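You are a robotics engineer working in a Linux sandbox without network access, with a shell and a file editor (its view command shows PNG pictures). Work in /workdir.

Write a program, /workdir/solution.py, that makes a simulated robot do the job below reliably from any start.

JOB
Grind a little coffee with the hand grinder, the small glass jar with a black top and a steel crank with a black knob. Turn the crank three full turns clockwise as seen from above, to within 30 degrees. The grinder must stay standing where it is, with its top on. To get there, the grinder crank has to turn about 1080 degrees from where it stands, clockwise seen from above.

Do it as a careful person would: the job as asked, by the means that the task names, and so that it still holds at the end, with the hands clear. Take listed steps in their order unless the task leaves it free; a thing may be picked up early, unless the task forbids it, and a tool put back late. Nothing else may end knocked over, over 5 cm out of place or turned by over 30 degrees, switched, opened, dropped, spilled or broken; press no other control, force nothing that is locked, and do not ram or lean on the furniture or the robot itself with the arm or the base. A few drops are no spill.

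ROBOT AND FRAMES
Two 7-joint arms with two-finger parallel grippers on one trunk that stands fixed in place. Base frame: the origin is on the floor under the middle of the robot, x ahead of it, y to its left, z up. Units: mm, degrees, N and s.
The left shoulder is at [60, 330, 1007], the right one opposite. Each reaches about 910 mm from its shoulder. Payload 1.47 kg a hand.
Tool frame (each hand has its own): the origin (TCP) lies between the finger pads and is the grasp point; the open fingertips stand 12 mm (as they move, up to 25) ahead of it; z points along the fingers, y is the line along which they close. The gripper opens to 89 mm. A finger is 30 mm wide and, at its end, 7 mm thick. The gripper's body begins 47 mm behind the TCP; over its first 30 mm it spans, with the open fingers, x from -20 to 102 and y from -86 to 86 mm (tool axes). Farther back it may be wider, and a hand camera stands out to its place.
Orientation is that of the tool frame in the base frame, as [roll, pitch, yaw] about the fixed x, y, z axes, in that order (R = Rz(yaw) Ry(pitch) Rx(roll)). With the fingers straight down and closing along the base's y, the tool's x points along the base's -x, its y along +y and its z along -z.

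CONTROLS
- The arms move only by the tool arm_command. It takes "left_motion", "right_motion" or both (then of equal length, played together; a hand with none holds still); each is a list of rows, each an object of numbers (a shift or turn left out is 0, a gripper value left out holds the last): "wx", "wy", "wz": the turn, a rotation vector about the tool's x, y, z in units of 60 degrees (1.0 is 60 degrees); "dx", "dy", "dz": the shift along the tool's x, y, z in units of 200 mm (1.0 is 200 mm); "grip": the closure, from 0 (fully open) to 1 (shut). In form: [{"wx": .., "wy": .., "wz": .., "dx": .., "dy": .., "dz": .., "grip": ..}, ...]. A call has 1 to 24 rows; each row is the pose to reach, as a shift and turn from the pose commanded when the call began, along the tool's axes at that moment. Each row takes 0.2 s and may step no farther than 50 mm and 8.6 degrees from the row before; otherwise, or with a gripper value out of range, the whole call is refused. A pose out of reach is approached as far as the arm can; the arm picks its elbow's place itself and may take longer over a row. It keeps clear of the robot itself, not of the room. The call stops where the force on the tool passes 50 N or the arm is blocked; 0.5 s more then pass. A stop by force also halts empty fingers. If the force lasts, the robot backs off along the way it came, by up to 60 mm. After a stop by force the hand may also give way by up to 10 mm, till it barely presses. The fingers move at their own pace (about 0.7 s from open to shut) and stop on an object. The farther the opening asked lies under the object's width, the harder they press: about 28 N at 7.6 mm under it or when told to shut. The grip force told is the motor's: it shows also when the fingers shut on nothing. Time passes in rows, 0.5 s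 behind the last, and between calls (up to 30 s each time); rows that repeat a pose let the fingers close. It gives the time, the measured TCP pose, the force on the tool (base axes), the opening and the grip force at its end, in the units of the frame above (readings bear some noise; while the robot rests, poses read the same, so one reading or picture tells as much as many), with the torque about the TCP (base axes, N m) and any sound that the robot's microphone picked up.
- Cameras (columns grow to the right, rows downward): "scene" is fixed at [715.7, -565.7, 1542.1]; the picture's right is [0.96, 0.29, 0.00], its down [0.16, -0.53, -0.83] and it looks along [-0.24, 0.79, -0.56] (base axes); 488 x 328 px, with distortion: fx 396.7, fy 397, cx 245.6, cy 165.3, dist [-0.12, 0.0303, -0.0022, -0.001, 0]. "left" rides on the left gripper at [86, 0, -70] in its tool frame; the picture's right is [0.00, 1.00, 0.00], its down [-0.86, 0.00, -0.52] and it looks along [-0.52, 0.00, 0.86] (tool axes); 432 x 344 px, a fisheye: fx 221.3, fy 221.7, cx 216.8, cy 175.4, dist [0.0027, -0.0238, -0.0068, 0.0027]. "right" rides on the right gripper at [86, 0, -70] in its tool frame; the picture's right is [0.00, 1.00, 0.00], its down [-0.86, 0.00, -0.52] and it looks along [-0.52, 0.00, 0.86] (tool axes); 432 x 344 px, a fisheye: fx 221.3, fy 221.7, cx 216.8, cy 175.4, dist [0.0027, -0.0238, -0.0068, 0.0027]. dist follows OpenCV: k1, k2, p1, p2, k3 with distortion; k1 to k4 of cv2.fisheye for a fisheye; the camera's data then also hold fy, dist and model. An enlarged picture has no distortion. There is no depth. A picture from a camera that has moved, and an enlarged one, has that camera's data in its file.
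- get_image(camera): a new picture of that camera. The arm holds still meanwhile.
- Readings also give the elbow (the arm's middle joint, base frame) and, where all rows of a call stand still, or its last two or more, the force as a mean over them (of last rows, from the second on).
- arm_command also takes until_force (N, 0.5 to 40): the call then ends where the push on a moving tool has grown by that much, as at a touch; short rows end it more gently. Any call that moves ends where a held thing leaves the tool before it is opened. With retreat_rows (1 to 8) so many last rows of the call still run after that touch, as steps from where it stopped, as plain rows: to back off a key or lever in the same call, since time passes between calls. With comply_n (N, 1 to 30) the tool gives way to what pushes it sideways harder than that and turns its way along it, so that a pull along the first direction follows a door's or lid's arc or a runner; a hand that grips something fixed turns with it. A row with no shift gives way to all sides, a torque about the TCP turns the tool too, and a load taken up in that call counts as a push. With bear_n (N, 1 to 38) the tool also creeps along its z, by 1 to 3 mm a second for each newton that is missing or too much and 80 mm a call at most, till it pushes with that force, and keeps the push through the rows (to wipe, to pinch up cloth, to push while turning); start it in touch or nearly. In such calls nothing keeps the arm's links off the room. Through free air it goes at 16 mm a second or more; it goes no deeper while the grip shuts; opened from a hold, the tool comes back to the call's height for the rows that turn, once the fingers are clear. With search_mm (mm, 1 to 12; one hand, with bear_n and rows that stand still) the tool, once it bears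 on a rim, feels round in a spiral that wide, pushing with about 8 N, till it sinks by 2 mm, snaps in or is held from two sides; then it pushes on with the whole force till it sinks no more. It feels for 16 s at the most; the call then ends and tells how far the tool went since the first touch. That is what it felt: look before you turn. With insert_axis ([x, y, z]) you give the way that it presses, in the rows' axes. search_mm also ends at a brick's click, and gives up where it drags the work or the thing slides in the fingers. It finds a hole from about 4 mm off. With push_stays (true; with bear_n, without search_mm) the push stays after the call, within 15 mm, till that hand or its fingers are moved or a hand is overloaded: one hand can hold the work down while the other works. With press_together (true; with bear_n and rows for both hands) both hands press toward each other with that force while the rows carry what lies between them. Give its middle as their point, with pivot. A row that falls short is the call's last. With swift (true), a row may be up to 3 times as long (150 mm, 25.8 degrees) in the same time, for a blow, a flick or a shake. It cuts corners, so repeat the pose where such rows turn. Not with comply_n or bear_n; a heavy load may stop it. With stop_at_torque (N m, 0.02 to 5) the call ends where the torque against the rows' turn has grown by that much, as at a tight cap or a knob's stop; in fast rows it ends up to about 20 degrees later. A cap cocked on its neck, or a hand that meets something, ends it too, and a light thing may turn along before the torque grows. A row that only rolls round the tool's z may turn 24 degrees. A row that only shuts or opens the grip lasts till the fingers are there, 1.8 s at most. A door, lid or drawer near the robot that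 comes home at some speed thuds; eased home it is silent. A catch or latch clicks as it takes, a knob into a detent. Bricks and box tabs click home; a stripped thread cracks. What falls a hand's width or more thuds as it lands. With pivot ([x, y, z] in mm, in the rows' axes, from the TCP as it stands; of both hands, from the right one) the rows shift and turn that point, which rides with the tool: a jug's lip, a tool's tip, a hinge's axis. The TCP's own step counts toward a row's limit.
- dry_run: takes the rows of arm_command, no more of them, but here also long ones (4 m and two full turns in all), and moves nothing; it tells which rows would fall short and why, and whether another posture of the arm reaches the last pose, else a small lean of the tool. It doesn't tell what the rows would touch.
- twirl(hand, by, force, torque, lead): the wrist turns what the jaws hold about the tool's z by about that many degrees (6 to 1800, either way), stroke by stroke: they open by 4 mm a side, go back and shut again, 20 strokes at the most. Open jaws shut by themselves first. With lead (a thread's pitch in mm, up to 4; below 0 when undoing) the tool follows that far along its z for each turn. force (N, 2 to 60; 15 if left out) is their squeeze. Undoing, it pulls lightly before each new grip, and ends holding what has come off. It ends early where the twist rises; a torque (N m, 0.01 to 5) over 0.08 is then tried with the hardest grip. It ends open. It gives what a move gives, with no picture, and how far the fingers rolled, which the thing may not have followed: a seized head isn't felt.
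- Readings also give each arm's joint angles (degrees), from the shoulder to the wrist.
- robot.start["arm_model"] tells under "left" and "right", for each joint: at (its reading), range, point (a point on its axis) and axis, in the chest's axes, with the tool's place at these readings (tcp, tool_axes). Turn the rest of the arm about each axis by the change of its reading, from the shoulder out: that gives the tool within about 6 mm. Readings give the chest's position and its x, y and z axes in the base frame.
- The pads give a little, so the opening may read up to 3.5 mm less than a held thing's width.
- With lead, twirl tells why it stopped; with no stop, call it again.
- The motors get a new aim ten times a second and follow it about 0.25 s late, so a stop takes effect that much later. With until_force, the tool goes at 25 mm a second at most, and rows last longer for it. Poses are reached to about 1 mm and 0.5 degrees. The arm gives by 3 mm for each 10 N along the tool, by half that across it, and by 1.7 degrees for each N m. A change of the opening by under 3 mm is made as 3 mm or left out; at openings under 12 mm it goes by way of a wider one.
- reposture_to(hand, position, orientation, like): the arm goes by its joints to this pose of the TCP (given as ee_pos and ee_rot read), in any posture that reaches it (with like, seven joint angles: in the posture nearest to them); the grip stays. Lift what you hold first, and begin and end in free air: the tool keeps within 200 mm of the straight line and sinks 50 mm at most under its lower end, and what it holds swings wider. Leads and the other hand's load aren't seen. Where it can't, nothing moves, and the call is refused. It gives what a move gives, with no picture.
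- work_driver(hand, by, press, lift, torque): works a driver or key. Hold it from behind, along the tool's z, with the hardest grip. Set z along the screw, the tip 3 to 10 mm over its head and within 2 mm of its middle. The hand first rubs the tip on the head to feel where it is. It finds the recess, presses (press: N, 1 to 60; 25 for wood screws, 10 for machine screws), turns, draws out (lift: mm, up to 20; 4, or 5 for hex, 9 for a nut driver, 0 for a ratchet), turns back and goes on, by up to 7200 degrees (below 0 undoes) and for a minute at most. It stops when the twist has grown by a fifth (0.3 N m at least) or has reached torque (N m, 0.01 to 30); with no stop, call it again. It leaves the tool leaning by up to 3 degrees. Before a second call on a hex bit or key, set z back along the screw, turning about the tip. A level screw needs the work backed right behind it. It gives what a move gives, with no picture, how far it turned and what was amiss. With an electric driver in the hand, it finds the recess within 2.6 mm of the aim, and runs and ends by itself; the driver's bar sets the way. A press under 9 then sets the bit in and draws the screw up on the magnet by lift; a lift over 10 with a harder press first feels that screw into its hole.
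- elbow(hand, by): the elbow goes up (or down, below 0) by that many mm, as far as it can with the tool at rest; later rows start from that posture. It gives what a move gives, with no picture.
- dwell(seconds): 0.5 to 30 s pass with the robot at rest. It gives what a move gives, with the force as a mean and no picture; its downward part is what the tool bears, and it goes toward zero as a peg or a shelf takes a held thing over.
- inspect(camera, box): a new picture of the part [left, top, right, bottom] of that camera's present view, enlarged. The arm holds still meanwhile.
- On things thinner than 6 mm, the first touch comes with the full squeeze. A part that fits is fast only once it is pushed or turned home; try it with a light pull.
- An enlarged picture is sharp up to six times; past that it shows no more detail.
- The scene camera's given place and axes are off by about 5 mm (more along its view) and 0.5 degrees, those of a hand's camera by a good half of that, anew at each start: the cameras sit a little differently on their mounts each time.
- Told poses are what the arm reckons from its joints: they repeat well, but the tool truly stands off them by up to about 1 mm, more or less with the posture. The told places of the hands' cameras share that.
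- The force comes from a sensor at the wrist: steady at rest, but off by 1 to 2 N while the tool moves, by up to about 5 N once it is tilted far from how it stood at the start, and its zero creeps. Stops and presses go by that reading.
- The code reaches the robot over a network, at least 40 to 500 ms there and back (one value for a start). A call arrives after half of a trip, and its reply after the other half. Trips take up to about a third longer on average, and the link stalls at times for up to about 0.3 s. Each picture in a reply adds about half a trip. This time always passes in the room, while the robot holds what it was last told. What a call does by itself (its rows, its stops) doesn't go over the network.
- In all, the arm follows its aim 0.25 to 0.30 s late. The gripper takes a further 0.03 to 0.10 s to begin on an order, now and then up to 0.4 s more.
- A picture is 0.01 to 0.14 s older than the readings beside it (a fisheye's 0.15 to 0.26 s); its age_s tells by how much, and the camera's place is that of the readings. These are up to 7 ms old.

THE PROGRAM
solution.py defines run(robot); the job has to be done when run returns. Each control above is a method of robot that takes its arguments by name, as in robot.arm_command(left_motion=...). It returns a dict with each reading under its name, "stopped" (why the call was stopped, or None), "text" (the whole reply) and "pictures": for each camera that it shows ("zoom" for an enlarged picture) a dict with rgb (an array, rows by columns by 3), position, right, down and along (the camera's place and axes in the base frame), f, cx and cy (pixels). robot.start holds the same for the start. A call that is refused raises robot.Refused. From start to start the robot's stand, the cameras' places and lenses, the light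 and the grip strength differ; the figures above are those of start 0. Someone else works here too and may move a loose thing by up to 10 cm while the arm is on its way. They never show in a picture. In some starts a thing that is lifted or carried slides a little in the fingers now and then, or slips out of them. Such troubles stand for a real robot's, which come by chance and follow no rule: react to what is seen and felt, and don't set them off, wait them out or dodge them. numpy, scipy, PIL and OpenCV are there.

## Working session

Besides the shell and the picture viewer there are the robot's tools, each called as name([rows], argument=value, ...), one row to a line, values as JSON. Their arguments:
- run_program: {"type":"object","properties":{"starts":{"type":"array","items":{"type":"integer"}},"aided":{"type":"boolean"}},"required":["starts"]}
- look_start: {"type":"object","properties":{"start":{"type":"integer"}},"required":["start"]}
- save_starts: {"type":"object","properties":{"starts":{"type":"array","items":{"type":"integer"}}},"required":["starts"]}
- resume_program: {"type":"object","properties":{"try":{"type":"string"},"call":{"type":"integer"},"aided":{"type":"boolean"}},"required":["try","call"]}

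Start 0 reads:
time: 0.0
left_ee_pos: [368.8, 131.3, 1232.8]
left_ee_rot: [179.9, 0.0, 179.9]
left_force: [0.0, 0.0, 0.0]
left_wrist_torque: [0.0, 0.0, 0.0]
left_opening: 88.9
left_grasp_force: 0.0
left_joint angles: [53.8, -13.3, -16.4, 85.4, -3.9, 107.4, -143.4]
left_elbow: [61.1, 353.9, 1304.0]
right_ee_pos: [370.7, -125.7, 1199.7]
right_ee_rot: [-179.9, 0.0, 180.0]
right_force: [0.0, 0.0, 0.0]
right_wrist_torque: [0.0, 0.0, 0.0]
right_opening: 88.9
right_grasp_force: 0.0
right_joint angles: [55.6, -15.8, -17.2, 93.5, -4.7, 101.6, -142.0]
right_elbow: [54.9, -365.1, 1302.9]
chest position: [-0.1, 0.2, 1007.1]
chest axes: [[1.0, 0.0, 0.0], [0.0, 1.0, 0.0], [0.0, 0.0, 1.0]]
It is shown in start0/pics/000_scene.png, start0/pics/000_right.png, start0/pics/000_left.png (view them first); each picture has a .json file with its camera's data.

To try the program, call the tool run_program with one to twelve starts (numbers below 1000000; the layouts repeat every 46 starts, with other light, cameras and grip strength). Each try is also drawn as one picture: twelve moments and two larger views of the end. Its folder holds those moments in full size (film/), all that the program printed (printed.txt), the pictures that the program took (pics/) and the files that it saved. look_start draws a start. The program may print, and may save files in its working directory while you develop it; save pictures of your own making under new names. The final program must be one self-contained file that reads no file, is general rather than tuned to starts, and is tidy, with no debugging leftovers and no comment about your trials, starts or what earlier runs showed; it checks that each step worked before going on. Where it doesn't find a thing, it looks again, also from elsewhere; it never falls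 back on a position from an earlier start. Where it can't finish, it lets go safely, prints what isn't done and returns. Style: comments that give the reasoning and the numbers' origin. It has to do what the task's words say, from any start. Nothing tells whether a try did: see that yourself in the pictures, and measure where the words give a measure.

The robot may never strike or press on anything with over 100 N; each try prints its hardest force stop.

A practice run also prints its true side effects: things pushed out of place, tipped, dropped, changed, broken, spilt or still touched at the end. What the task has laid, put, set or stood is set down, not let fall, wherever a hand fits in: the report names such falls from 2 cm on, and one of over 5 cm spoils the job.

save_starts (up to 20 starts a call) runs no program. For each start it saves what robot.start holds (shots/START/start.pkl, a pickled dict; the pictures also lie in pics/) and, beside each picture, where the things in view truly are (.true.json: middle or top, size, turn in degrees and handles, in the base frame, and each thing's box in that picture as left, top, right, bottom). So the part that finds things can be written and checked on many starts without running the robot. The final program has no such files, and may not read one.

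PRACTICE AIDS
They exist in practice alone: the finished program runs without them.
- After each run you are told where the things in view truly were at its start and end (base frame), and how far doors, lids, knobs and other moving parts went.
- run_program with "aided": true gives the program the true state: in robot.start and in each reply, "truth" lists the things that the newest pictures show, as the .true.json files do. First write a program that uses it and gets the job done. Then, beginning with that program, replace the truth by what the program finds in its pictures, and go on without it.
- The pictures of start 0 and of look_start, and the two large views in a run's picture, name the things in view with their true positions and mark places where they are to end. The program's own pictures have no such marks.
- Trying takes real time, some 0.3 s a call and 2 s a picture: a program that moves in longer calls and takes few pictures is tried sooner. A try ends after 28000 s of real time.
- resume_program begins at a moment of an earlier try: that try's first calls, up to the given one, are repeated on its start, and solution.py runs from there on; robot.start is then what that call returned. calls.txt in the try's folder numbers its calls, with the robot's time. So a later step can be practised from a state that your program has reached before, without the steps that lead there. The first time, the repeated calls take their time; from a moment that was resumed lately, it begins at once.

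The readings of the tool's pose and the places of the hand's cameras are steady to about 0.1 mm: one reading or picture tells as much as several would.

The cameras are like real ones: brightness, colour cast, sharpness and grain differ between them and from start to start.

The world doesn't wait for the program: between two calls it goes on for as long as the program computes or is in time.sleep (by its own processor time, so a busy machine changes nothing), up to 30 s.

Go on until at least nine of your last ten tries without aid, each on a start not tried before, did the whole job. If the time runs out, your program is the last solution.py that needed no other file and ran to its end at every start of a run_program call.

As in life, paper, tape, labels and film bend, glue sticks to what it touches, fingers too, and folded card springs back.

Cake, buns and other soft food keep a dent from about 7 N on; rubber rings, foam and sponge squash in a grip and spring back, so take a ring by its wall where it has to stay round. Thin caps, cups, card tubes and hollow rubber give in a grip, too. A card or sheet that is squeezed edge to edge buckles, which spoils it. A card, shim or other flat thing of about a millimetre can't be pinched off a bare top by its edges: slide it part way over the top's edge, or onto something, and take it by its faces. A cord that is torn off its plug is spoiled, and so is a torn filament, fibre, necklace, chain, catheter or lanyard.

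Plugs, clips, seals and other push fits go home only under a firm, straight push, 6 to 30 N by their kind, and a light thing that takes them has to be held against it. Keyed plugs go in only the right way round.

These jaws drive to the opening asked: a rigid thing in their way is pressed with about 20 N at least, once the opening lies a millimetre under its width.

```bash
cd /workdir; ls -laR . | head -50; cat start0/pics/*.json; python3 -V; nproc; free -g
```

```text
.:
total 16
drwxr-xr-x  4 agent agent 4096 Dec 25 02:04 .
drwxr-xr-x 22 root  root  4096 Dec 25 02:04 ..
drwxr-xr-x  2 agent agent 4096 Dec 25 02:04 pics
drwxr-xr-x  3 agent agent 4096 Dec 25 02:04 start0

./pics:
total 8
drwxr-xr-x 2 agent agent 4096 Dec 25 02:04 .
drwxr-xr-x 4 agent agent 4096 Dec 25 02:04 ..

./start0:
total 12
drwxr-xr-x 3 agent agent 4096 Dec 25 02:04 .
drwxr-xr-x 4 agent agent 4096 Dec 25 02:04 ..
drwxr-xr-x 2 agent agent 4096 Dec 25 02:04 pics

./start0/pics:
total 640
drwxr-xr-x 2 agent agent   4096 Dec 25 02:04 .
drwxr-xr-x 3 agent agent   4096 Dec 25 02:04 ..
-rw-r--r-- 1 agent agent    269 Jan  1  1970 000_left.json
-rw-r--r-- 1 agent agent 176121 Jan  1  1970 000_left.png
-rw-r--r-- 1 agent agent    272 Jan  1  1970 000_right.json
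-rw-r--r-- 1 agent agent 213050 Jan  1  1970 000_right.png
-rw-r--r-- 1 agent agent    268 Jan  1  1970 000_scene.json
-rw-r--r-- 1 agent agent 238174 Jan  1  1970 000_scene.png
{"position": [282.0, 131.3, 1302.2], "right": [0.0029, 1.0, 0.002], "down": [0.8555, -0.0035, 0.5178], "along": [0.5178, 0.0002, -0.8555], "f": 221.3, "cx": 216.8, "cy": 175.4, "fy": 221.7, "dist": [0.0027, -0.0238, -0.0068, 0.0027], "model": "fisheye", "age_s": 0.218}{"position": [284.4, -125.8, 1269.3], "right": [0.0015, 1.0, -0.0006], "down": [0.8555, -0.001, 0.5179], "along": [0.5179, -0.0014, -0.8555], "f": 221.3, "cx": 216.8, "cy": 175.4, "fy": 221.7, "dist": [0.0027, -0.0238, -0.0068, 0.0027], "model": "fisheye", "age_s": 0.207}{"position": [715.7, -565.7, 1542.1], "right": [0.957, 0.29, 0.0], "down": [0.1618, -0.5338, -0.83], "along": [-0.2407, 0.7943, -0.5578], "f": 396.7, "cx": 245.6, "cy": 165.3, "fy": 397.0, "dist": [-0.12, 0.0303, -0.0022, -0.001, 0], "model": "radial", "age_s": 0.076}Python 3.13.15
2
               total        used        free      shared  buff/cache   available
Mem:               3           0           3           0           0           3
Swap:              0           0           0
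```

View /workdir/start0/pics/000_scene.png

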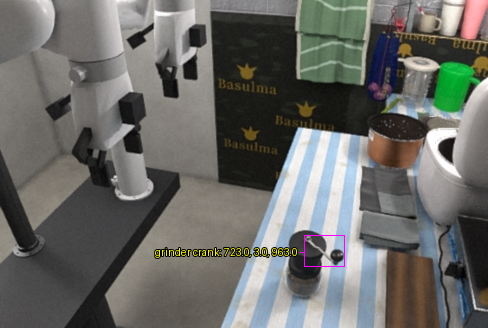

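View /workdir/start0/pics/000_right.png

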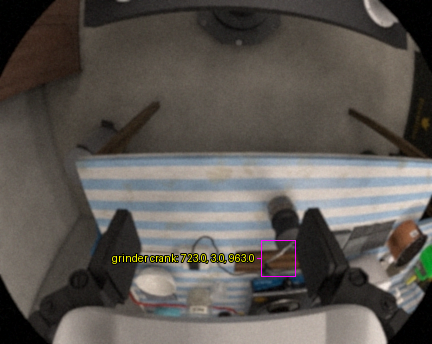

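View /workdir/start0/pics/000_left.png

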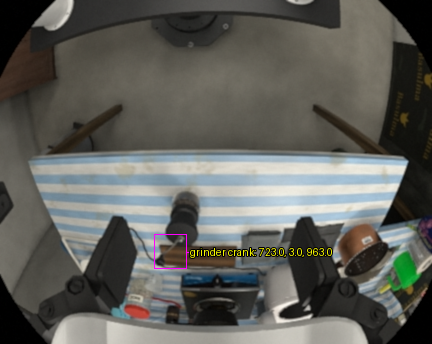

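save_starts(starts=[0,1,2,3,4,5,6,7,8,9,10,11,12,13,14,15,16,17,18,19])

```text
shots/0: start.pkl, pics/000_scene.true.json, pics/000_right.true.json, pics/000_left.true.json
shots/1: start.pkl, pics/000_scene.true.json, pics/000_right.true.json, pics/000_left.true.json
shots/2: start.pkl, pics/000_scene.true.json, pics/000_right.true.json, pics/000_left.true.json
shots/3: start.pkl, pics/000_scene.true.json, pics/000_right.true.json, pics/000_left.true.json
shots/4: start.pkl, pics/000_scene.true.json, pics/000_right.true.json, pics/000_left.true.json
shots/5: start.pkl, pics/000_scene.true.json, pics/000_right.true.json, pics/000_left.true.json
shots/6: start.pkl, pics/000_scene.true.json, pics/000_right.true.json, pics/000_left.true.json
shots/7: start.pkl, pics/000_scene.true.json, pics/000_right.true.json, pics/000_left.true.json
shots/8: start.pkl, pics/000_scene.true.json, pics/000_right.true.json, pics/000_left.true.json
shots/9: start.pkl, pics/000_scene.true.json, pics/000_right.true.json, pics/000_left.true.json
shots/10: start.pkl, pics/000_scene.true.json, pics/000_right.true.json, pics/000_left.true.json
shots/11: start.pkl, pics/000_scene.true.json, pics/000_right.true.json, pics/000_left.true.json
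shots/12: start.pkl, pics/000_scene.true.json, pics/000_right.true.json, pics/000_left.true.json
shots/13: start.pkl, pics/000_scene.true.json, pics/000_right.true.json, pics/000_left.true.json
shots/14: start.pkl, pics/000_scene.true.json, pics/000_right.true.json, pics/000_left.true.json
shots/15: start.pkl, pics/000_scene.true.json, pics/000_right.true.json, pics/000_left.true.json
shots/16: start.pkl, pics/000_scene.true.json, pics/000_right.true.json, pics/000_left.true.json
shots/17: start.pkl, pics/000_scene.true.json, pics/000_right.true.json, pics/000_left.true.json
shots/18: start.pkl, pics/000_scene.true.json, pics/000_right.true.json, pics/000_left.true.json
shots/19: start.pkl, pics/000_scene.true.json, pics/000_right.true.json, pics/000_left.true.json
```

look_start(start=1)

```text
time: 0.0
left_ee_pos: [372.4, 122.9, 1242.4]
left_ee_rot: [180.0, 0.0, -179.9]
left_force: [0.0, 0.0, 0.0]
left_wrist_torque: [0.0, 0.0, 0.0]
left_opening: 88.8
left_grasp_force: 0.0
left_joint angles: [49.6, -10.4, -13.0, 81.1, -2.5, 109.0, -144.0]
left_elbow: [67.1, 339.9, 1303.8]
right_ee_pos: [270.5, -171.6, 1326.9]
right_ee_rot: [-180.0, 0.0, -179.9]
right_force: [0.0, 0.0, 0.0]
right_wrist_torque: [0.0, 0.0, 0.0]
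right_opening: 88.8
right_grasp_force: 0.0
right_joint angles: [54.4, -17.4, -10.5, 69.1, -4.0, 128.0, -138.1]
right_elbow: [45.1, -367.0, 1302.1]
chest position: [-0.0, -0.1, 1007.0]
chest axes: [[1.0, 0.0, 0.0], [0.0, 1.0, 0.0], [0.0, 0.0, 1.0]]
pictures: runs/002_start1/pics/000_scene.png, runs/002_start1/pics/000_right.png, runs/002_start1/pics/000_left.png
```

```bash
cd /workdir; ls shots/0 shots/0/pics; for f in shots/0/pics/*.true.json; do echo $f; cat $f; echo; done; python3 -c "
import pickle
d=pickle.load(open('shots/0/start.pkl','rb'))
for k,v in d.items():
    if k=='pictures':
        for c,p in v.items(): print(c,{a:(b if a!='rgb' else b.shape) for a,b in p.items()})
    else: print(k,v)
"
```

```text
shots/0:
pics
start.pkl

shots/0/pics:
000_left.json
000_left.png
000_left.true.json
000_right.json
000_right.png
000_right.true.json
000_scene.json
000_scene.png
000_scene.true.json
shots/0/pics/000_left.true.json
{"time_s": 0.0, "things": [{"name": "grinder crank", "centre": [723.0, 3.0, 963.0], "handles": [[734.0, -8.0, 969.0]], "moves": "turns", "axis": [0.0, 0.0, 1.0], "pivot": [670.0, 50.0, 941.0], "now": -0.0, "shut_open": [0.0, 360.0], "box": [154, 234, 186, 268]}]}
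shots/0/pics/000_right.true.json
{"time_s": 0.0, "things": [{"name": "grinder crank", "centre": [723.0, 3.0, 963.0], "handles": [[734.0, -8.0, 969.0]], "moves": "turns", "axis": [0.0, 0.0, 1.0], "pivot": [670.0, 50.0, 941.0], "now": -0.0, "shut_open": [0.0, 360.0], "box": [261, 240, 295, 276]}]}
shots/0/pics/000_scene.true.json
{"time_s": 0.0, "things": [{"name": "grinder crank", "centre": [723.0, 3.0, 963.0], "handles": [[734.0, -8.0, 969.0]], "moves": "turns", "axis": [0.0, 0.0, 1.0], "pivot": [670.0, 50.0, 941.0], "now": -0.0, "shut_open": [0.0, 360.0], "box": [304, 235, 344, 266]}]}
stopped None
text time: 0.0
left_ee_pos: [368.8, 131.3, 1232.8]
left_ee_rot: [179.9, 0.0, 179.9]
left_force: [0.0, 0.0, 0.0]
left_wrist_torque: [0.0, 0.0, 0.0]
left_opening: 88.9
left_grasp_force: 0.0
left_joint angles: [53.8, -13.3, -16.4, 85.4, -3.9, 107.4, -143.4]
left_elbow: [61.1, 353.9, 1304.0]
right_ee_pos: [370.7, -125.7, 1199.7]
right_ee_rot: [-179.9, 0.0, 180.0]
right_force: [0.0, 0.0, 0.0]
right_wrist_torque: [0.0, 0.0, 0.0]
right_opening: 88.9
right_grasp_force: 0.0
right_joint angles: [55.6, -15.8, -17.2, 93.5, -4.7, 101.6, -142.0]
right_elbow: [54.9, -365.1, 1302.9]
chest position: [-0.1, 0.2, 1007.1]
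chest axes: [[1.0, 0.0, 0.0], [0.0, 1.0, 0.0], [0.0, 0.0, 1.0]]
time 0.0
left_ee_pos [368.8, 131.3, 1232.8]
left_ee_rot [179.9, 0.0, 179.9]
left_force [0.0, 0.0, 0.0]
left_wrist_torque [0.0, 0.0, 0.0]
left_opening 88.9
left_grasp_force 0.0
left_joint angles [53.8, -13.3, -16.4, 85.4, -3.9, 107.4, -143.4]
left_elbow [61.1, 353.9, 1304.0]
right_ee_pos [370.7, -125.7, 1199.7]
right_ee_rot [-179.9, 0.0, 180.0]
right_force [0.0, 0.0, 0.0]
right_wrist_torque [0.0, 0.0, 0.0]
right_opening 88.9
right_grasp_force 0.0
right_joint angles [55.6, -15.8, -17.2, 93.5, -4.7, 101.6, -142.0]
right_elbow [54.9, -365.1, 1302.9]
chest position [-0.1, 0.2, 1007.1]
chest axes [[1.0, 0.0, 0.0], [0.0, 1.0, 0.0], [0.0, 0.0, 1.0]]
scene {'position': array([ 715.7, -565.7, 1542.1]), 'right': array([0.957, 0.29 , 0.   ]), 'down': array([ 0.1618, -0.5338, -0.83  ]), 'along': array([-0.2407,  0.7943, -0.5578]), 'f': 396.7, 'cx': 245.6, 'cy': 165.3, 'fy': 397.0, 'dist': array([-0.12  ,  0.0303, -0.0022, -0.001 ,  0.    ]), 'model': 'radial', 'age_s': 0.076, 'rgb': (328, 488, 3)}
right {'position': array([ 284.4, -125.8, 1269.3]), 'right': array([ 1.5e-03,  1.0e+00, -6.0e-04]), 'down': array([ 0.8555, -0.001 ,  0.5179]), 'along': array([ 0.5179, -0.0014, -0.8555]), 'f': 221.3, 'cx': 216.8, 'cy': 175.4, 'fy': 221.7, 'dist': array([ 0.0027, -0.0238, -0.0068,  0.0027]), 'model': 'fisheye', 'age_s': 0.207, 'rgb': (344, 432, 3)}
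left {'position': array([ 282. ,  131.3, 1302.2]), 'right': array([0.0029, 1.    , 0.002 ]), 'down': array([ 0.8555, -0.0035,  0.5178]), 'along': array([ 5.178e-01,  2.000e-04, -8.555e-01]), 'f': 221.3, 'cx': 216.8, 'cy': 175.4, 'fy': 221.7, 'dist': array([ 0.0027, -0.0238, -0.0068,  0.0027]), 'model': 'fisheye', 'age_s': 0.218, 'rgb': (344, 432, 3)}
arm_model {'left': {'at': [53.85, -13.31, -16.4, 85.4, -3.95, 107.42, -143.36], 'range': [[-175.0, 175.0], [-116.0, 118.0], [-175.0, 175.0], [-3.0, 181.0], [-175.0, 175.0], [-95.0, 178.0], [-175.0, 175.0]], 'point': [[60.0, 330.0, 0.0], [60.0, 330.0, 0.0], [20.2, 384.5, 285.1], [61.1, 353.6, 296.7], [307.8, 176.3, 472.7], [307.8, 176.3, 472.7], [368.7, 131.0, 375.6]], 'axis': [[0.0, 0.0, -1.0], [0.8075, 0.5899, 0.0], [0.1358, -0.1859, -0.9731], [0.6126, 0.7877, -0.065], [-0.7652, 0.5705, -0.2983], [0.5975, 0.8019, 0.0007], [0.0004, -0.0012, 1.0]], 'slides': [False, False, False, False, False, False, False], 'tcp': [368.7, 131.2, 225.8], 'tool_axes': [[-1.0, 0.0009, 0.0004], [0.0009, 1.0, 0.0012], [-0.0004, 0.0012, -1.0]]}, 'right': {'at': [55.62, -15.77, -17.22, 93.55, -4.74, 101.6, -141.96], 'range': [[-175.0, 175.0], [-116.0, 118.0], [-175.0, 175.0], [-3.0, 181.0], [-175.0, 175.0], [-95.0, 178.0], [-175.0, 175.0]], 'point': [[60.0, -330.0, 0.0], [60.0, -330.0, 0.0], [15.0, -395.7, 282.0], [55.1, -364.7, 295.6], [311.1, -172.2, 439.6], [311.1, -172.2, 439.6], [370.9, -125.5, 342.5]], 'axis': [[0.0, 0.0, 1.0], [-0.8253, 0.5647, 0.0], [-0.1535, -0.2243, 0.9624], [-0.6275, 0.7745, 0.0804], [0.7714, 0.6042, 0.1995], [-0.6166, 0.7873, -0.0005], [-0.0009, -0.0013, -1.0]], 'slides': [False, False, False, False, False, False, False], 'tcp': [370.7, -125.7, 192.7], 'tool_axes': [[-1.0, -0.0004, 0.0009], [-0.0004, 1.0, -0.0013], [-0.0009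, -0.0013, -1.0]]}}
```

save_starts(starts=[20,21,22,23,24,25,26,27,28,29,30,31,32,33])

```text
shots/20: start.pkl, pics/000_scene.true.json, pics/000_right.true.json, pics/000_left.true.json
shots/21: start.pkl, pics/000_scene.true.json, pics/000_right.true.json, pics/000_left.true.json
shots/22: start.pkl, pics/000_scene.true.json, pics/000_right.true.json, pics/000_left.true.json
shots/23: start.pkl, pics/000_scene.true.json, pics/000_right.true.json, pics/000_left.true.json
shots/24: start.pkl, pics/000_scene.true.json, pics/000_right.true.json, pics/000_left.true.json
shots/25: start.pkl, pics/000_scene.true.json, pics/000_right.true.json, pics/000_left.true.json
shots/26: start.pkl, pics/000_scene.true.json, pics/000_right.true.json, pics/000_left.true.json
shots/27: start.pkl, pics/000_scene.true.json, pics/000_right.true.json, pics/000_left.true.json
shots/28: start.pkl, pics/000_scene.true.json, pics/000_right.true.json, pics/000_left.true.json
shots/29: start.pkl, pics/000_scene.true.json, pics/000_right.true.json, pics/000_left.true.json
shots/30: start.pkl, pics/000_scene.true.json, pics/000_right.true.json, pics/000_left.true.json
shots/31: start.pkl, pics/000_scene.true.json, pics/000_right.true.json, pics/000_left.true.json
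shots/32: start.pkl, pics/000_scene.true.json, pics/000_right.true.json, pics/000_left.true.json
shots/33: start.pkl, pics/000_scene.true.json, pics/000_right.true.json, pics/000_left.true.json
```

```bash
cd /workdir; cat > /tmp/ls.py <<'E'
import pickle,json,numpy as np,cv2
ims=[]
for s in range(34):
    d=pickle.load(open(f'shots/{s}/start.pkl','rb'))
    t=None
    vis=''
    for c in ['scene','left','right']:
        j=json.load(open(f'shots/{s}/pics/000_{c}.true.json'))
        if j['things']: t=j['things'][0]; vis+=c[0]
    h=np.array(t['handles'][0]);p=np.array(t['pivot'])
    print(s,vis,p,h-p,'r %.1f a %.0f'%(np.hypot(*(h-p)[:2]),np.degrees(np.arctan2(*(h-p)[1::-1]))),t['now'],d['left_ee_pos'],d['right_ee_pos'],d['pictures']['scene']['position'],d['chest position'])
    im=d['pictures']['scene']['rgb'][:,:,::-1].copy()
    cv2.putText(im,str(s),(5,20),0,0.7,(0,0,255),2)
    ims.append(im)
print([i.shape for i in ims])
for k in range(0,34,12):
    g=[cv2.resize(i,(488,328)) for i in ims[k:k+12]]
    while len(g)<12:g.append(g[0]*0)
    cv2.imwrite(f'/tmp/m{k}.png',np.vstack([np.hstack(g[i:i+4]) for i in range(0,12,4)]))
E
python3 /tmp/ls.py
```

```text
0 slr [670.  50. 941.] [ 64. -58.  28.] r 86.4 a -42 -0.0 [368.8, 131.3, 1232.8] [370.7, -125.7, 1199.7] [ 715.7 -565.7 1542.1] [-0.1, 0.2, 1007.1]
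1 slr [720.   0. 941.] [ 64. -58.  28.] r 86.4 a -42 -0.0 [372.4, 122.9, 1242.4] [270.5, -171.6, 1326.9] [ 834.8 -431.3 1755.8] [-0.0, -0.1, 1007.0]
2 slr [720. 100. 941.] [ 64. -58.  28.] r 86.4 a -42 -0.0 [298.1, 117.2, 1297.1] [359.5, -155.2, 1199.7] [ 994.2  259.  1695.1] [0.1, 0.0, 1007.0]
3 slr [770.  50. 941.] [ 64. -58.  28.] r 86.4 a -42 -0.0 [296.6, 121.1, 1293.1] [292.7, -130.1, 1282.0] [1155.    57.1 1650.3] [-0.2, 0.0, 1007.1]
4 slr [720.  50. 941.] [ 64. -58.  28.] r 86.4 a -42 -0.0 [366.9, 139.2, 1199.2] [348.3, -178.3, 1230.2] [ 565.7 -458.8 1740.7] [-0.0, -0.0, 1007.1]
5 slr [670.  50. 941.] [ 64. -58.  28.] r 86.4 a -42 -0.0 [301.6, 108.3, 1273.7] [364.5, -143.4, 1200.3] [ 760.6  427.4 1681.7] [0.2, 0.2, 1006.9]
6 slr [720.   0. 941.] [ 64. -58.  28.] r 86.4 a -42 -0.0 [300.9, 109.9, 1288.9] [279.4, -156.2, 1299.5] [ 756.  -942.4 1746.6] [-0.1, -0.0, 1007.1]
7 slr [720. 100. 941.] [ 64. -58.  28.] r 86.4 a -42 -0.0 [296.3, 121.3, 1312.2] [304.0, -100.7, 1271.5] [ 791.2 -586.8 1546.3] [-0.1, -0.0, 1006.8]
8 slr [770.  50. 941.] [ 64. -58.  28.] r 86.4 a -42 -0.0 [302.9, 104.2, 1277.5] [349.6, -175.8, 1272.3] [ 675.3  609.2 1564.2] [-0.0, 0.1, 1007.1]
9 slr [720.  50. 941.] [ 64. -58.  28.] r 86.4 a -42 -0.0 [365.1, 142.0, 1199.7] [303.2, -106.3, 1267.9] [ 926.7  428.1 1653.6] [-0.1, -0.1, 1006.9]
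10 slr [670.  50. 941.] [ 64. -58.  28.] r 86.4 a -42 -0.0 [374.7, 113.7, 1221.5] [289.8, -136.5, 1305.9] [1129.7   17.8 1565.6] [0.2, 0.0, 1006.9]
11 slr [720.   0. 941.] [ 64. -58.  28.] r 86.4 a -42 -0.0 [374.7, 114.9, 1238.8] [351.5, -172.1, 1240.6] [ 698.  -466.2 1727.2] [-0.2, 0.2, 1006.9]
12 slr [720. 100. 941.] [ 64. -58.  28.] r 86.4 a -42 -0.0 [351.2, 173.8, 1238.7] [306.9, -91.7, 1258.3] [1013.6 -112.3 1717.6] [0.1, -0.1, 1007.0]
13 slr [770.  50. 941.] [ 64. -58.  28.] r 86.4 a -42 -0.0 [300.1, 109.8, 1255.8] [345.3, -184.3, 1235.4] [ 613.3 -650.2 1621.9] [-0.0, 0.0, 1007.0]
14 slr [720.  50. 941.] [ 64. -58.  28.] r 86.4 a -42 -0.0 [365.9, 137.7, 1199.7] [349.3, -176.2, 1255.8] [1222.6  341.3 1936. ] [0.0, -0.0, 1007.0]
15 slr [670.  50. 941.] [ 64. -58.  28.] r 86.4 a -42 -0.0 [363.2, 146.0, 1245.4] [293.8, -128.2, 1309.1] [ 821.7 -431.2 1672.8] [-0.0, -0.1, 1007.0]
16 slr [720.   0. 941.] [ 64. -58.  28.] r 86.4 a -42 -0.0 [359.5, 154.6, 1250.6] [296.8, -121.0, 1308.6] [1151.3   13.2 1616.3] [-0.1, 0.1, 1007.0]
17 slr [720. 100. 941.] [ 64. -58.  28.] r 86.4 a -42 -0.0 [280.3, 155.3, 1317.0] [373.6, -117.0, 1200.2] [1093.9 -296.6 1585.6] [0.1, 0.1, 1007.1]
18 slr [770.  50. 941.] [ 64. -58.  28.] r 86.4 a -42 -0.0 [288.9, 138.0, 1307.7] [293.6, -127.7, 1306.7] [1246.8  415.7 1961.3] [-0.0, 0.0, 1006.9]
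19 slr [720.  50. 941.] [ 64. -58.  28.] r 86.4 a -42 -0.0 [367.3, 135.9, 1244.3] [356.3, -161.6, 1243.6] [ 932.9  400.4 1633.9] [-0.1, -0.0, 1007.0]
20 slr [670.  50. 941.] [ 64. -58.  28.] r 86.4 a -42 -0.0 [365.5, 140.8, 1235.4] [292.5, -129.6, 1288.2] [ 837.4  467.9 1628.3] [0.0, -0.2, 1007.1]
21 slr [720.   0. 941.] [ 64. -58.  28.] r 86.4 a -42 -0.0 [312.0, 73.0, 1246.9] [294.7, -125.5, 1280.5] [ 927.4  358.6 1675.2] [-0.2, 0.1, 1007.1]
22 slr [720. 100. 941.] [ 64. -58.  28.] r 86.4 a -42 -0.0 [363.4, 146.9, 1238.7] [299.2, -114.1, 1258.7] [ 666.1 -601.4 1566.7] [0.0, -0.1, 1007.1]
23 slr [770.  50. 941.] [ 64. -58.  28.] r 86.4 a -42 -0.0 [370.5, 128.9, 1199.9] [284.8, -146.6, 1319.4] [ 831.7  697.5 2012.4] [0.1, -0.0, 1007.0]
24 slr [720.  50. 941.] [ 64. -58.  28.] r 86.4 a -42 -0.0 [355.8, 163.4, 1254.8] [297.6, -118.3, 1262.9] [ 738.7 -457.8 1700.2] [-0.2, -0.0, 1007.0]
25 slr [670.  50. 941.] [ 64. -58.  28.] r 86.4 a -42 -0.0 [303.9, 102.5, 1256.2] [299.0, -115.0, 1293.1] [ 581.4 -559.1 1630.5] [-0.2, -0.1, 1006.9]
26 slr [720.   0. 941.] [ 64. -58.  28.] r 86.4 a -42 -0.0 [357.2, 161.0, 1256.2] [269.8, -172.4, 1316.4] [1090.4 -262.6 1649.3] [0.0, 0.1, 1007.1]
27 slr [720. 100. 941.] [ 64. -58.  28.] r 86.4 a -42 -0.0 [347.4, 181.0, 1263.9] [359.6, -154.4, 1199.9] [1131.3 -275.1 1539.1] [-0.2, -0.1, 1007.0]
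28 slr [770.  50. 941.] [ 64. -58.  28.] r 86.4 a -42 -0.0 [364.1, 144.7, 1250.1] [292.1, -130.9, 1308.2] [ 869.6 -485.5 1685.3] [0.1, -0.1, 1007.1]
29 slr [720.  50. 941.] [ 64. -58.  28.] r 86.4 a -42 -0.0 [364.0, 144.2, 1235.1] [371.7, -122.9, 1239.0] [ 613.9 -517.4 1652.9] [-0.2, 0.0, 1006.9]
30 slr [670.  50. 941.] [ 64. -58.  28.] r 86.4 a -42 -0.0 [365.4, 141.0, 1238.2] [298.3, -115.8, 1258.7] [ 904.2 -304.3 1689.5] [-0.0, 0.1, 1007.2]
31 slr [720.   0. 941.] [ 64. -58.  28.] r 86.4 a -42 -0.0 [372.5, 120.8, 1200.2] [275.4, -163.1, 1316.8] [1006.   -56.1 1769.8] [-0.0, 0.0, 1007.0]
32 slr [720. 100. 941.] [ 64. -58.  28.] r 86.4 a -42 -0.0 [354.7, 165.9, 1231.1] [304.4, -98.8, 1268.5] [ 871.2  675.  1985. ] [0.1, 0.0, 1007.1]
33 slr [770.  50. 941.] [ 64. -58.  28.] r 86.4 a -42 -0.0 [356.4, 162.6, 1232.7] [295.9, -124.6, 1284.1] [1200.3   -7.6 1600.9] [0.0, 0.1, 1007.1]
[(328, 488, 3), (328, 488, 3), (328, 488, 3), (328, 488, 3), (328, 488, 3), (328, 488, 3), (328, 488, 3), (328, 488, 3), (328, 488, 3), (328, 488, 3), (328, 488, 3), (328, 488, 3), (328, 488, 3), (328, 488, 3), (328, 488, 3), (328, 488, 3), (328, 488, 3), (328, 488, 3), (328, 488, 3), (328, 488, 3), (328, 488, 3), (328, 488, 3), (328, 488, 3), (328, 488, 3), (328, 488, 3), (328, 488, 3), (328, 488, 3), (328, 488, 3), (328, 488, 3), (328, 488, 3), (328, 488, 3), (328, 488, 3), (328, 488, 3), (328, 488, 3)]
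```

View /tmp/m0.png

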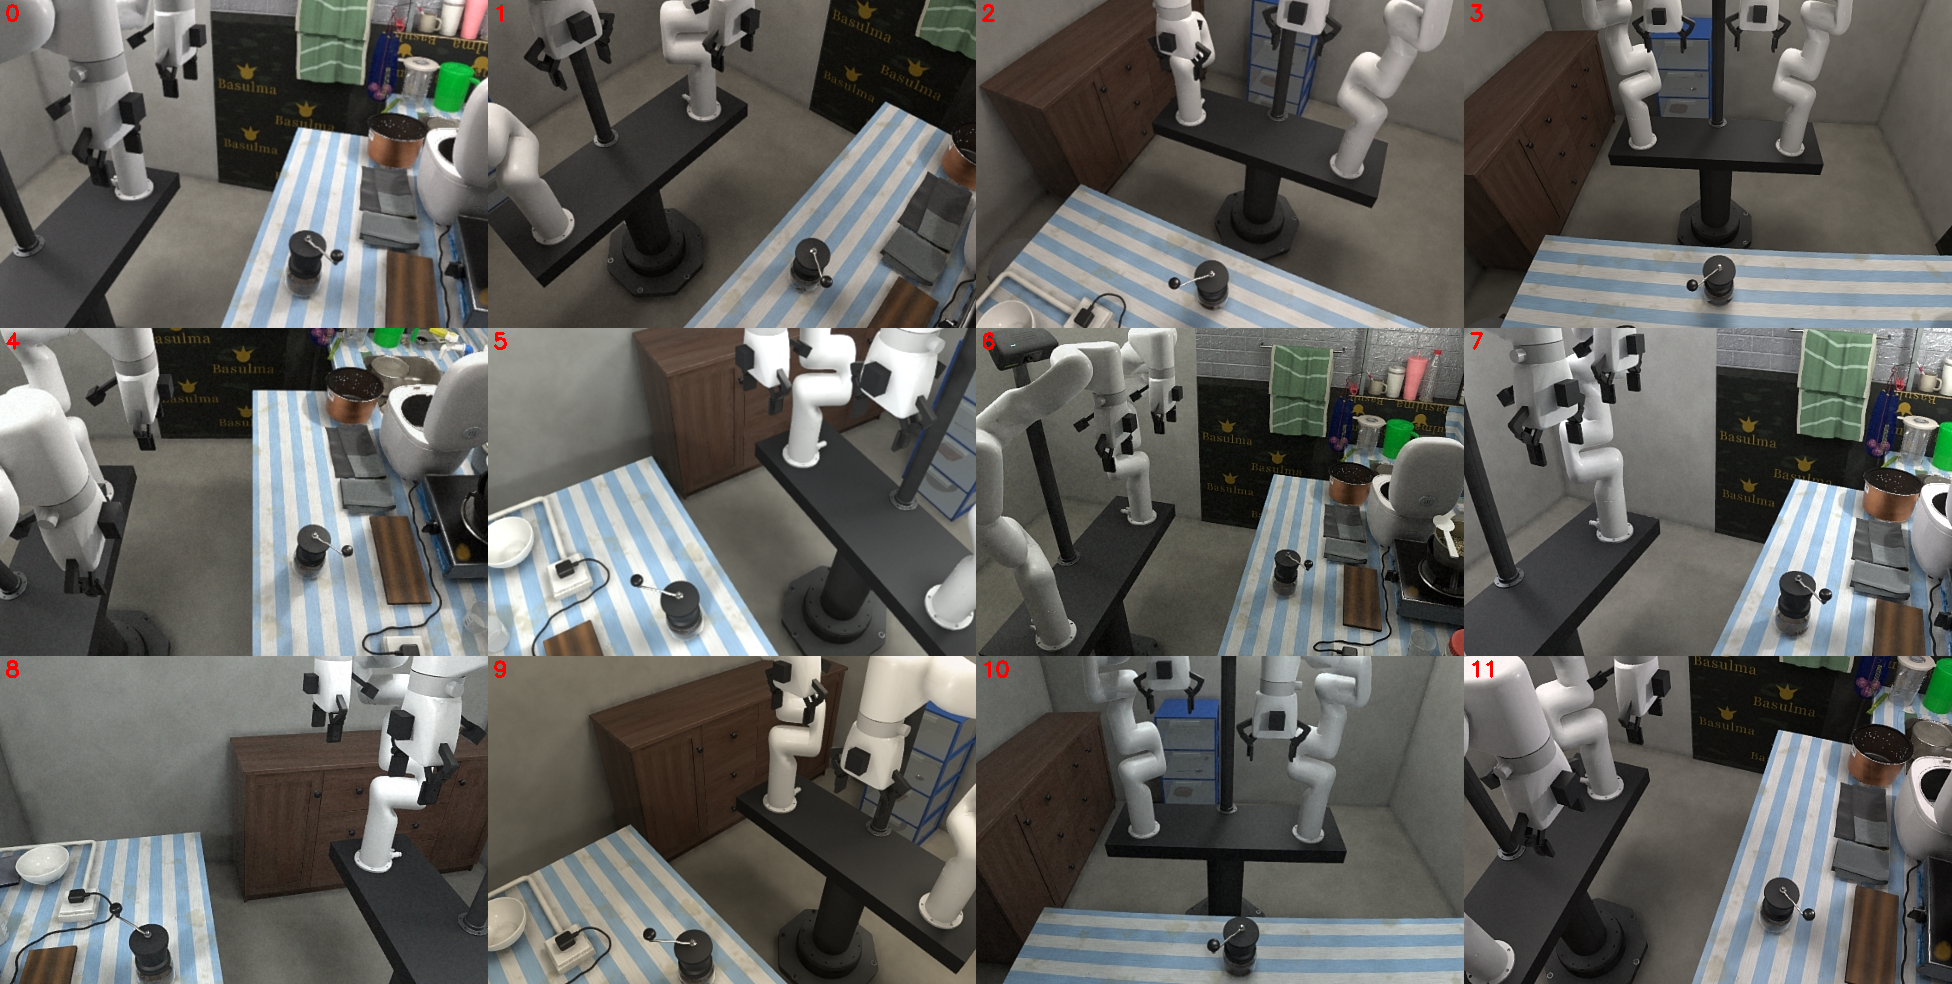

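```bash
mkdir -p /workdir/dev; cd /workdir; cat > dev/base.py <<'E'
import numpy as np, cv2, pickle, json
from scipy.spatial.transform import Rotation as Rot

def rpy(a): return Rot.from_euler('xyz', a, degrees=True).as_matrix()
def to_rpy(R): return Rot.from_matrix(R).as_euler('xyz', degrees=True)
def unit(v):
    v=np.asarray(v,float); return v/np.linalg.norm(v)
def project(cam, P):
    P=np.asarray(P,float); d=P-cam['position']
    x,y,z=d@cam['right'],d@cam['down'],d@cam['along']
    fx=cam['f']; fy=cam.get('fy',fx); m=cam.get('model'); k=cam.get('dist')
    if m=='fisheye':
        r=np.hypot(x,y); th=np.arctan2(r,z); t2=th*th
        s=th*(1+t2*(k[0]+t2*(k[1]+t2*(k[2]+t2*k[3]))))/np.maximum(r,1e-9)
        u,v=x*s,y*s
    else:
        u,v=x/z,y/z
        if m=='radial':
            r2=u*u+v*v; s=1+r2*(k[0]+r2*(k[1]+r2*k[4]))
            u,v=u*s+2*k[2]*u*v+k[3]*(r2+2*u*u), v*s+k[2]*(r2+2*v*v)+2*k[3]*u*v
    return np.stack([fx*u+cam['cx'],fy*v+cam['cy']],-1)
def tool_R(az, down, flip=False):
    """fingers pointing along azimuth az, `down` degrees under level; camera side up unless flip"""
    a,d=np.radians([az,down])
    z=np.array([np.cos(a)*np.cos(d),np.sin(a)*np.cos(d),-np.sin(d)])
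    y=np.array([-np.sin(a),np.cos(a),0.])
    if not flip: y=-y
    return np.stack([np.cross(y,z),y,z],1)
E
cat > solution.py <<'E'
import sys
E
cat dev/base.py > solution.py; cat >> solution.py <<'E'
def zoom(robot,cam,pic,P,mm):
    c=project(pic,P); d=np.linalg.norm(P-pic['position']); h=max(mm/d*pic['f'],30)
    H,W=pic['rgb'].shape[:2]
    r=robot.inspect(camera=cam,box=[int(max(0,c[0]-h)),int(max(0,c[1]-h)),int(min(W,c[0]+h)),int(min(H,c[1]+h))])
    print(r['text']); print({k:v if k!='rgb' else v.shape for k,v in r['pictures']['zoom'].items()})
    return r
def run(robot):
    s=robot.start
    print(s['truth'])
    p=np.array(s['truth'][0]['pivot']) if isinstance(s['truth'],list) else None
    c=p+[20,-20,-50]
    zoom(robot,'scene',s['pictures']['scene'],c,130)
    zoom(robot,'left',s['pictures']['left'],c,130)
    zoom(robot,'right',s['pictures']['right'],c,130)
    for hand,az in (('left',-40),('right',45)):
        for flip in (True,False):
            R=tool_R(az,20,flip)
            pos=p+[0,0,-20]-R[:,2]*190
            try:
                r=robot.reposture_to(hand=hand,position=list(pos),orientation=list(to_rpy(R)))
                print(r['text'])
                r=robot.get_image(camera=hand)
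                zoom(robot,hand,r['pictures'][hand],c,130)
                robot.get_image(camera='scene')
            except robot.Refused as e: print('refused',hand,flip,e)
E

```

```text
(no output)
```

run_program(starts=[4], aided=true)

```text
start 4: the program ran to its end; ended at 25 s after 19 calls; force stops 0; side effects: none; picture: runs/004_start4/film.png
truly, at the start (base frame, mm): grinder crank middle [773.0, 3.0, 963.0], turned to -0.0 degrees (shut 0.0, open 360.0)
truly, at the end (base frame, mm): grinder crank middle [773.0, 3.0, 963.0], turned to -0.0 degrees (shut 0.0, open 360.0); coffee grinder middle [720.0, 50.0, 906.0], turned -90.0 degrees; grinder jar middle [720.0, 50.0, 836.0], turned -90.0 degrees; rice cooker plug middle [925.0, -200.0, 839.0], turned -90.0 degrees; hand towel middle [919.0, 283.0, 811.0], its own corners [[840.0, 237.0, 803.0], [850.0, 232.0, 808.0], [854.0, 215.0, 809.0], [841.0, 239.0, 821.0]], 29% lying open; wooden board middle [970.0, 70.0, 806.0], turned -90.0 degrees; rice cooker cord middle [991.0, 9.0, 808.0]
truly, parts that move: grinder crank turns from 0 (shut) to 360 (open) degrees: -0 at the start, -0 to -0 on the way, -0 at the end
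ht_joint angles: [70.8, -24.7, -27.7, 92.5, -11.9, 109.2, -138.7]
right_elbow: [57.0, -414.0, 1293.1]
chest position: [-0.0, -0.0, 1007.1]
chest axes: [[1.0, -0.0001, 0.0], [0.0001, 1.0, 0.0], [0.0, 0.0, 1.0]]
1.87 times; it has an f, cx and cy of its own
{'position': array([ 555.8,  188.1, 1090.3]), 'right': array([-0.6445, -0.7646, -0.0012]), 'down': array([-0.5966,  0.5038, -0.6246]), 'along': array([ 0.4782, -0.4018, -0.781 ]), 'f': 413.8, 'cx': 212.5, 'cy': 333.3, 'age_s': 0.193, 'rgb': (432, 432, 3)}
time: 18.3
left_ee_pos: [583.1, 164.7, 985.7]
left_ee_rot: [-179.9, -69.8, -40.2]
left_force: [0.1, -0.1, 0.0]
left_wrist_torque: [0.02, 0.02, -0.02]
left_opening: 88.9
left_grasp_force: 0.0
left_joint angles: [107.0, -48.1, -92.2, 148.5, -2.5, -28.2, -51.0]
left_elbow: [174.2, 524.8, 1200.9]
right_ee_pos: [593.7, -76.2, 985.6]
right_ee_rot: [179.8, 69.9, -135.1]
right_force: [-1.2, 0.5, -0.1]
right_wrist_torque: [-0.02, -0.1, -0.15]
right_opening: 88.9
right_grasp_force: 0.0
right_joint angles: [125.7, -48.4, -96.8, 140.5, 5.0, -30.4, 124.9]
right_elbow: [233.2, -481.1, 1197.0]
chest position: [-0.0, -0.0, 1007.1]
chest axes: [[1.0, 0.0, 0.0], [0.0, 1.0, 0.0], [0.0, 0.0, 1.0]]
1.37 times; it has an f, cx and cy of its own
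{'position': array([ 526.4, -143.6,  928.6]), 'right': array([-7.095e-01,  7.047e-01,  3.000e-04]), 'down': array([-0.1352, -0.1366,  0.9813]), 'along': array([0.6915, 0.6962, 0.1922]), 'f': 302.1, 'cx': 280.8, 'cy': 384.3, 'age_s': 0.189, 'rgb': (432, 432, 3)}
time: 23.4
left_ee_pos: [583.2, 164.7, 985.6]
left_ee_rot: [-179.9, -69.8, -40.2]
left_force: [0.2, 0.0, -0.4]
left_wrist_torque: [-0.02, -0.02, -0.04]
left_opening: 88.9
left_grasp_force: 0.1
left_joint angles: [107.0, -48.1, -92.2, 148.5, -2.5, -28.2, -51.0]
left_elbow: [174.2, 524.8, 1200.9]
right_ee_pos: [594.4, -76.9, 986.5]
right_ee_rot: [-180.0, -70.1, 45.0]
right_force: [-1.2, 0.4, -0.1]
right_wrist_torque: [-0.02, -0.13, -0.16]
right_opening: 88.9
right_grasp_force: 0.1
right_joint angles: [116.7, -87.1, -88.8, 127.5, -130.5, 26.9, 47.1]
right_elbow: [238.0, -567.9, 1023.0]
chest position: [-0.0, -0.0, 1007.1]
chest axes: [[1.0, 0.0, 0.0], [0.0, 1.0, 0.0], [0.0, 0.0, 1.0]]
1.76 times; it has an f, cx and cy of its own
{'position': array([ 568.1, -102. , 1090.8]), 'right': array([ 0.7072, -0.707 , -0.0008]), 'down': array([-0.5504, -0.5497, -0.6284]), 'along': array([ 0.4438,  0.4449, -0.7779]), 'f': 389.8, 'cx': 161.6, 'cy': 297.0, 'age_s': 0.179, 'rgb': (432, 432, 3)}
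```

```bash
cd /workdir; ls runs/004_start4 runs/004_start4/pics; cat runs/004_start4/calls.txt; head -c 1500 runs/004_start4/printed.txt; cat > dev/mont.py <<'E'
import sys,cv2,numpy as np
out,cols,size=sys.argv[1],int(sys.argv[2]),int(sys.argv[3])
ims=[]
for f in sys.argv[4:]:
    im=cv2.imread(f); s=size/max(im.shape[:2]); im=cv2.resize(im,None,fx=s,fy=s,interpolation=cv2.INTER_CUBIC if s>1 else cv2.INTER_AREA)
    c=np.zeros((size,size,3),np.uint8); c[:im.shape[0],:im.shape[1]]=im[:size,:size]
    cv2.putText(c,'/'.join(f.split('/')[-3:]).replace('pics/','')[-34:],(3,14),0,0.45,(0,255,255),1); ims.append(c)
while len(ims)%cols: ims.append(ims[0]*0)
cv2.imwrite(out,np.vstack([np.hstack(ims[i:i+cols]) for i in range(0,len(ims),cols)]))
E
python3 dev/mont.py /tmp/a.png 3 600 runs/004_start4/pics/*zoom*.png
```

```text
runs/004_start4:
calls.txt
film
film.png
pics
printed.txt
solution.py

runs/004_start4/pics:
000_left.json
000_left.png
000_right.json
000_right.png
000_scene.json
000_scene.png
001_zoom.json
001_zoom.png
002_zoom.json
002_zoom.png
003_zoom.json
003_zoom.png
006_left.json
006_left.png
007_zoom.json
007_zoom.png
008_scene.json
008_scene.png
010_left.json
010_left.png
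011_zoom.json
011_zoom.png
012_scene.json
012_scene.png
015_right.json
015_right.png
016_zoom.json
016_zoom.png
017_scene.json
017_scene.png
019_right.json
019_right.png
020_zoom.json
020_zoom.png
021_scene.json
021_scene.png
1 0.2 s inspect
2 0.7 s inspect
3 1.1 s inspect
4 5.8 s reposture_to
5 6.1 s get_image
6 6.6 s inspect
7 7.0 s get_image
8 10.7 s reposture_to
9 11.1 s get_image
10 11.5 s inspect
11 12.0 s get_image
12 18.3 s reposture_to
13 18.6 s get_image
14 19.1 s inspect
15 19.6 s get_image
16 23.4 s reposture_to
17 23.7 s get_image
18 24.2 s inspect
19 24.7 s get_image
[{'name': 'grinder crank', 'centre': [773.0, 3.0, 963.0], 'handles': [[784.0, -8.0, 969.0]], 'moves': 'turns', 'axis': [0.0, 0.0, 1.0], 'pivot': [720.0, 50.0, 941.0], 'now': -0.0, 'shut_open': [0.0, 360.0]}]
3.10 times; it has an f, cx and cy of its own
{'position': array([ 565.7, -458.8, 1740.7]), 'right': array([1.   , 0.008, 0.   ]), 'down': array([ 0.0062, -0.7814, -0.624 ]), 'along': array([-0.005 ,  0.624 , -0.7814]), 'f': 1229.2, 'cx': 16.5, 'cy': -27.1, 'age_s': 0.054, 'rgb': (327, 488, 3)}
3.64 times; it has an f, cx and cy of its own
{'position': array([ 280.7,  139.4, 1268.3]), 'right': array([-0.0036,  1.    ,  0.0026]), 'down': array([0.8558, 0.0017, 0.5173]), 'along': array([ 0.5173,  0.0041, -0.8558]), 'f': 804.9, 'cx': 400.8, 'cy': -97.2, 'age_s': 0.196, 'rgb': (432, 432, 3)}
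3.83 times; it has an f, cx and cy of its own
{'position': array([ 262.3, -178.2, 1299.6]), 'right': array([-1.5e-03,  1.0e+00,  6.0e-04]), 'down': array([0.8558, 0.001 , 0.5174]), 'along': array([ 0.5174,  0.0013, -0.8558]), 'f': 846.7, 'cx': -105.3, 'cy': -93.5, 'age_s': 0.172, 'rgb': (432, 432, 3)}
time: 5.8
left_ee_pos: [583.3, 165.2, 986.0]
left_ee_rot: [179.9, 69.9, 139.9]
left_force: [0.0, -0.4, 0.1]
left_wrist_torque: [0.04, 0.02, 0.02]
left_opening: 88.9
left_grasp_force: 0.0
left_joint angles: [26.6, -3.9, -15.0, 136.7, 124.6, 32.5, 39.1]
left_elbow: [94.0, 328.0, 1303.0]
right_ee_pos: [348.3, -178.3, 1230.2]
right_ee_rot: [180.0, 0.0, -180.0]
right_force: [-0.1, -0.1, -0.1]
rig
```

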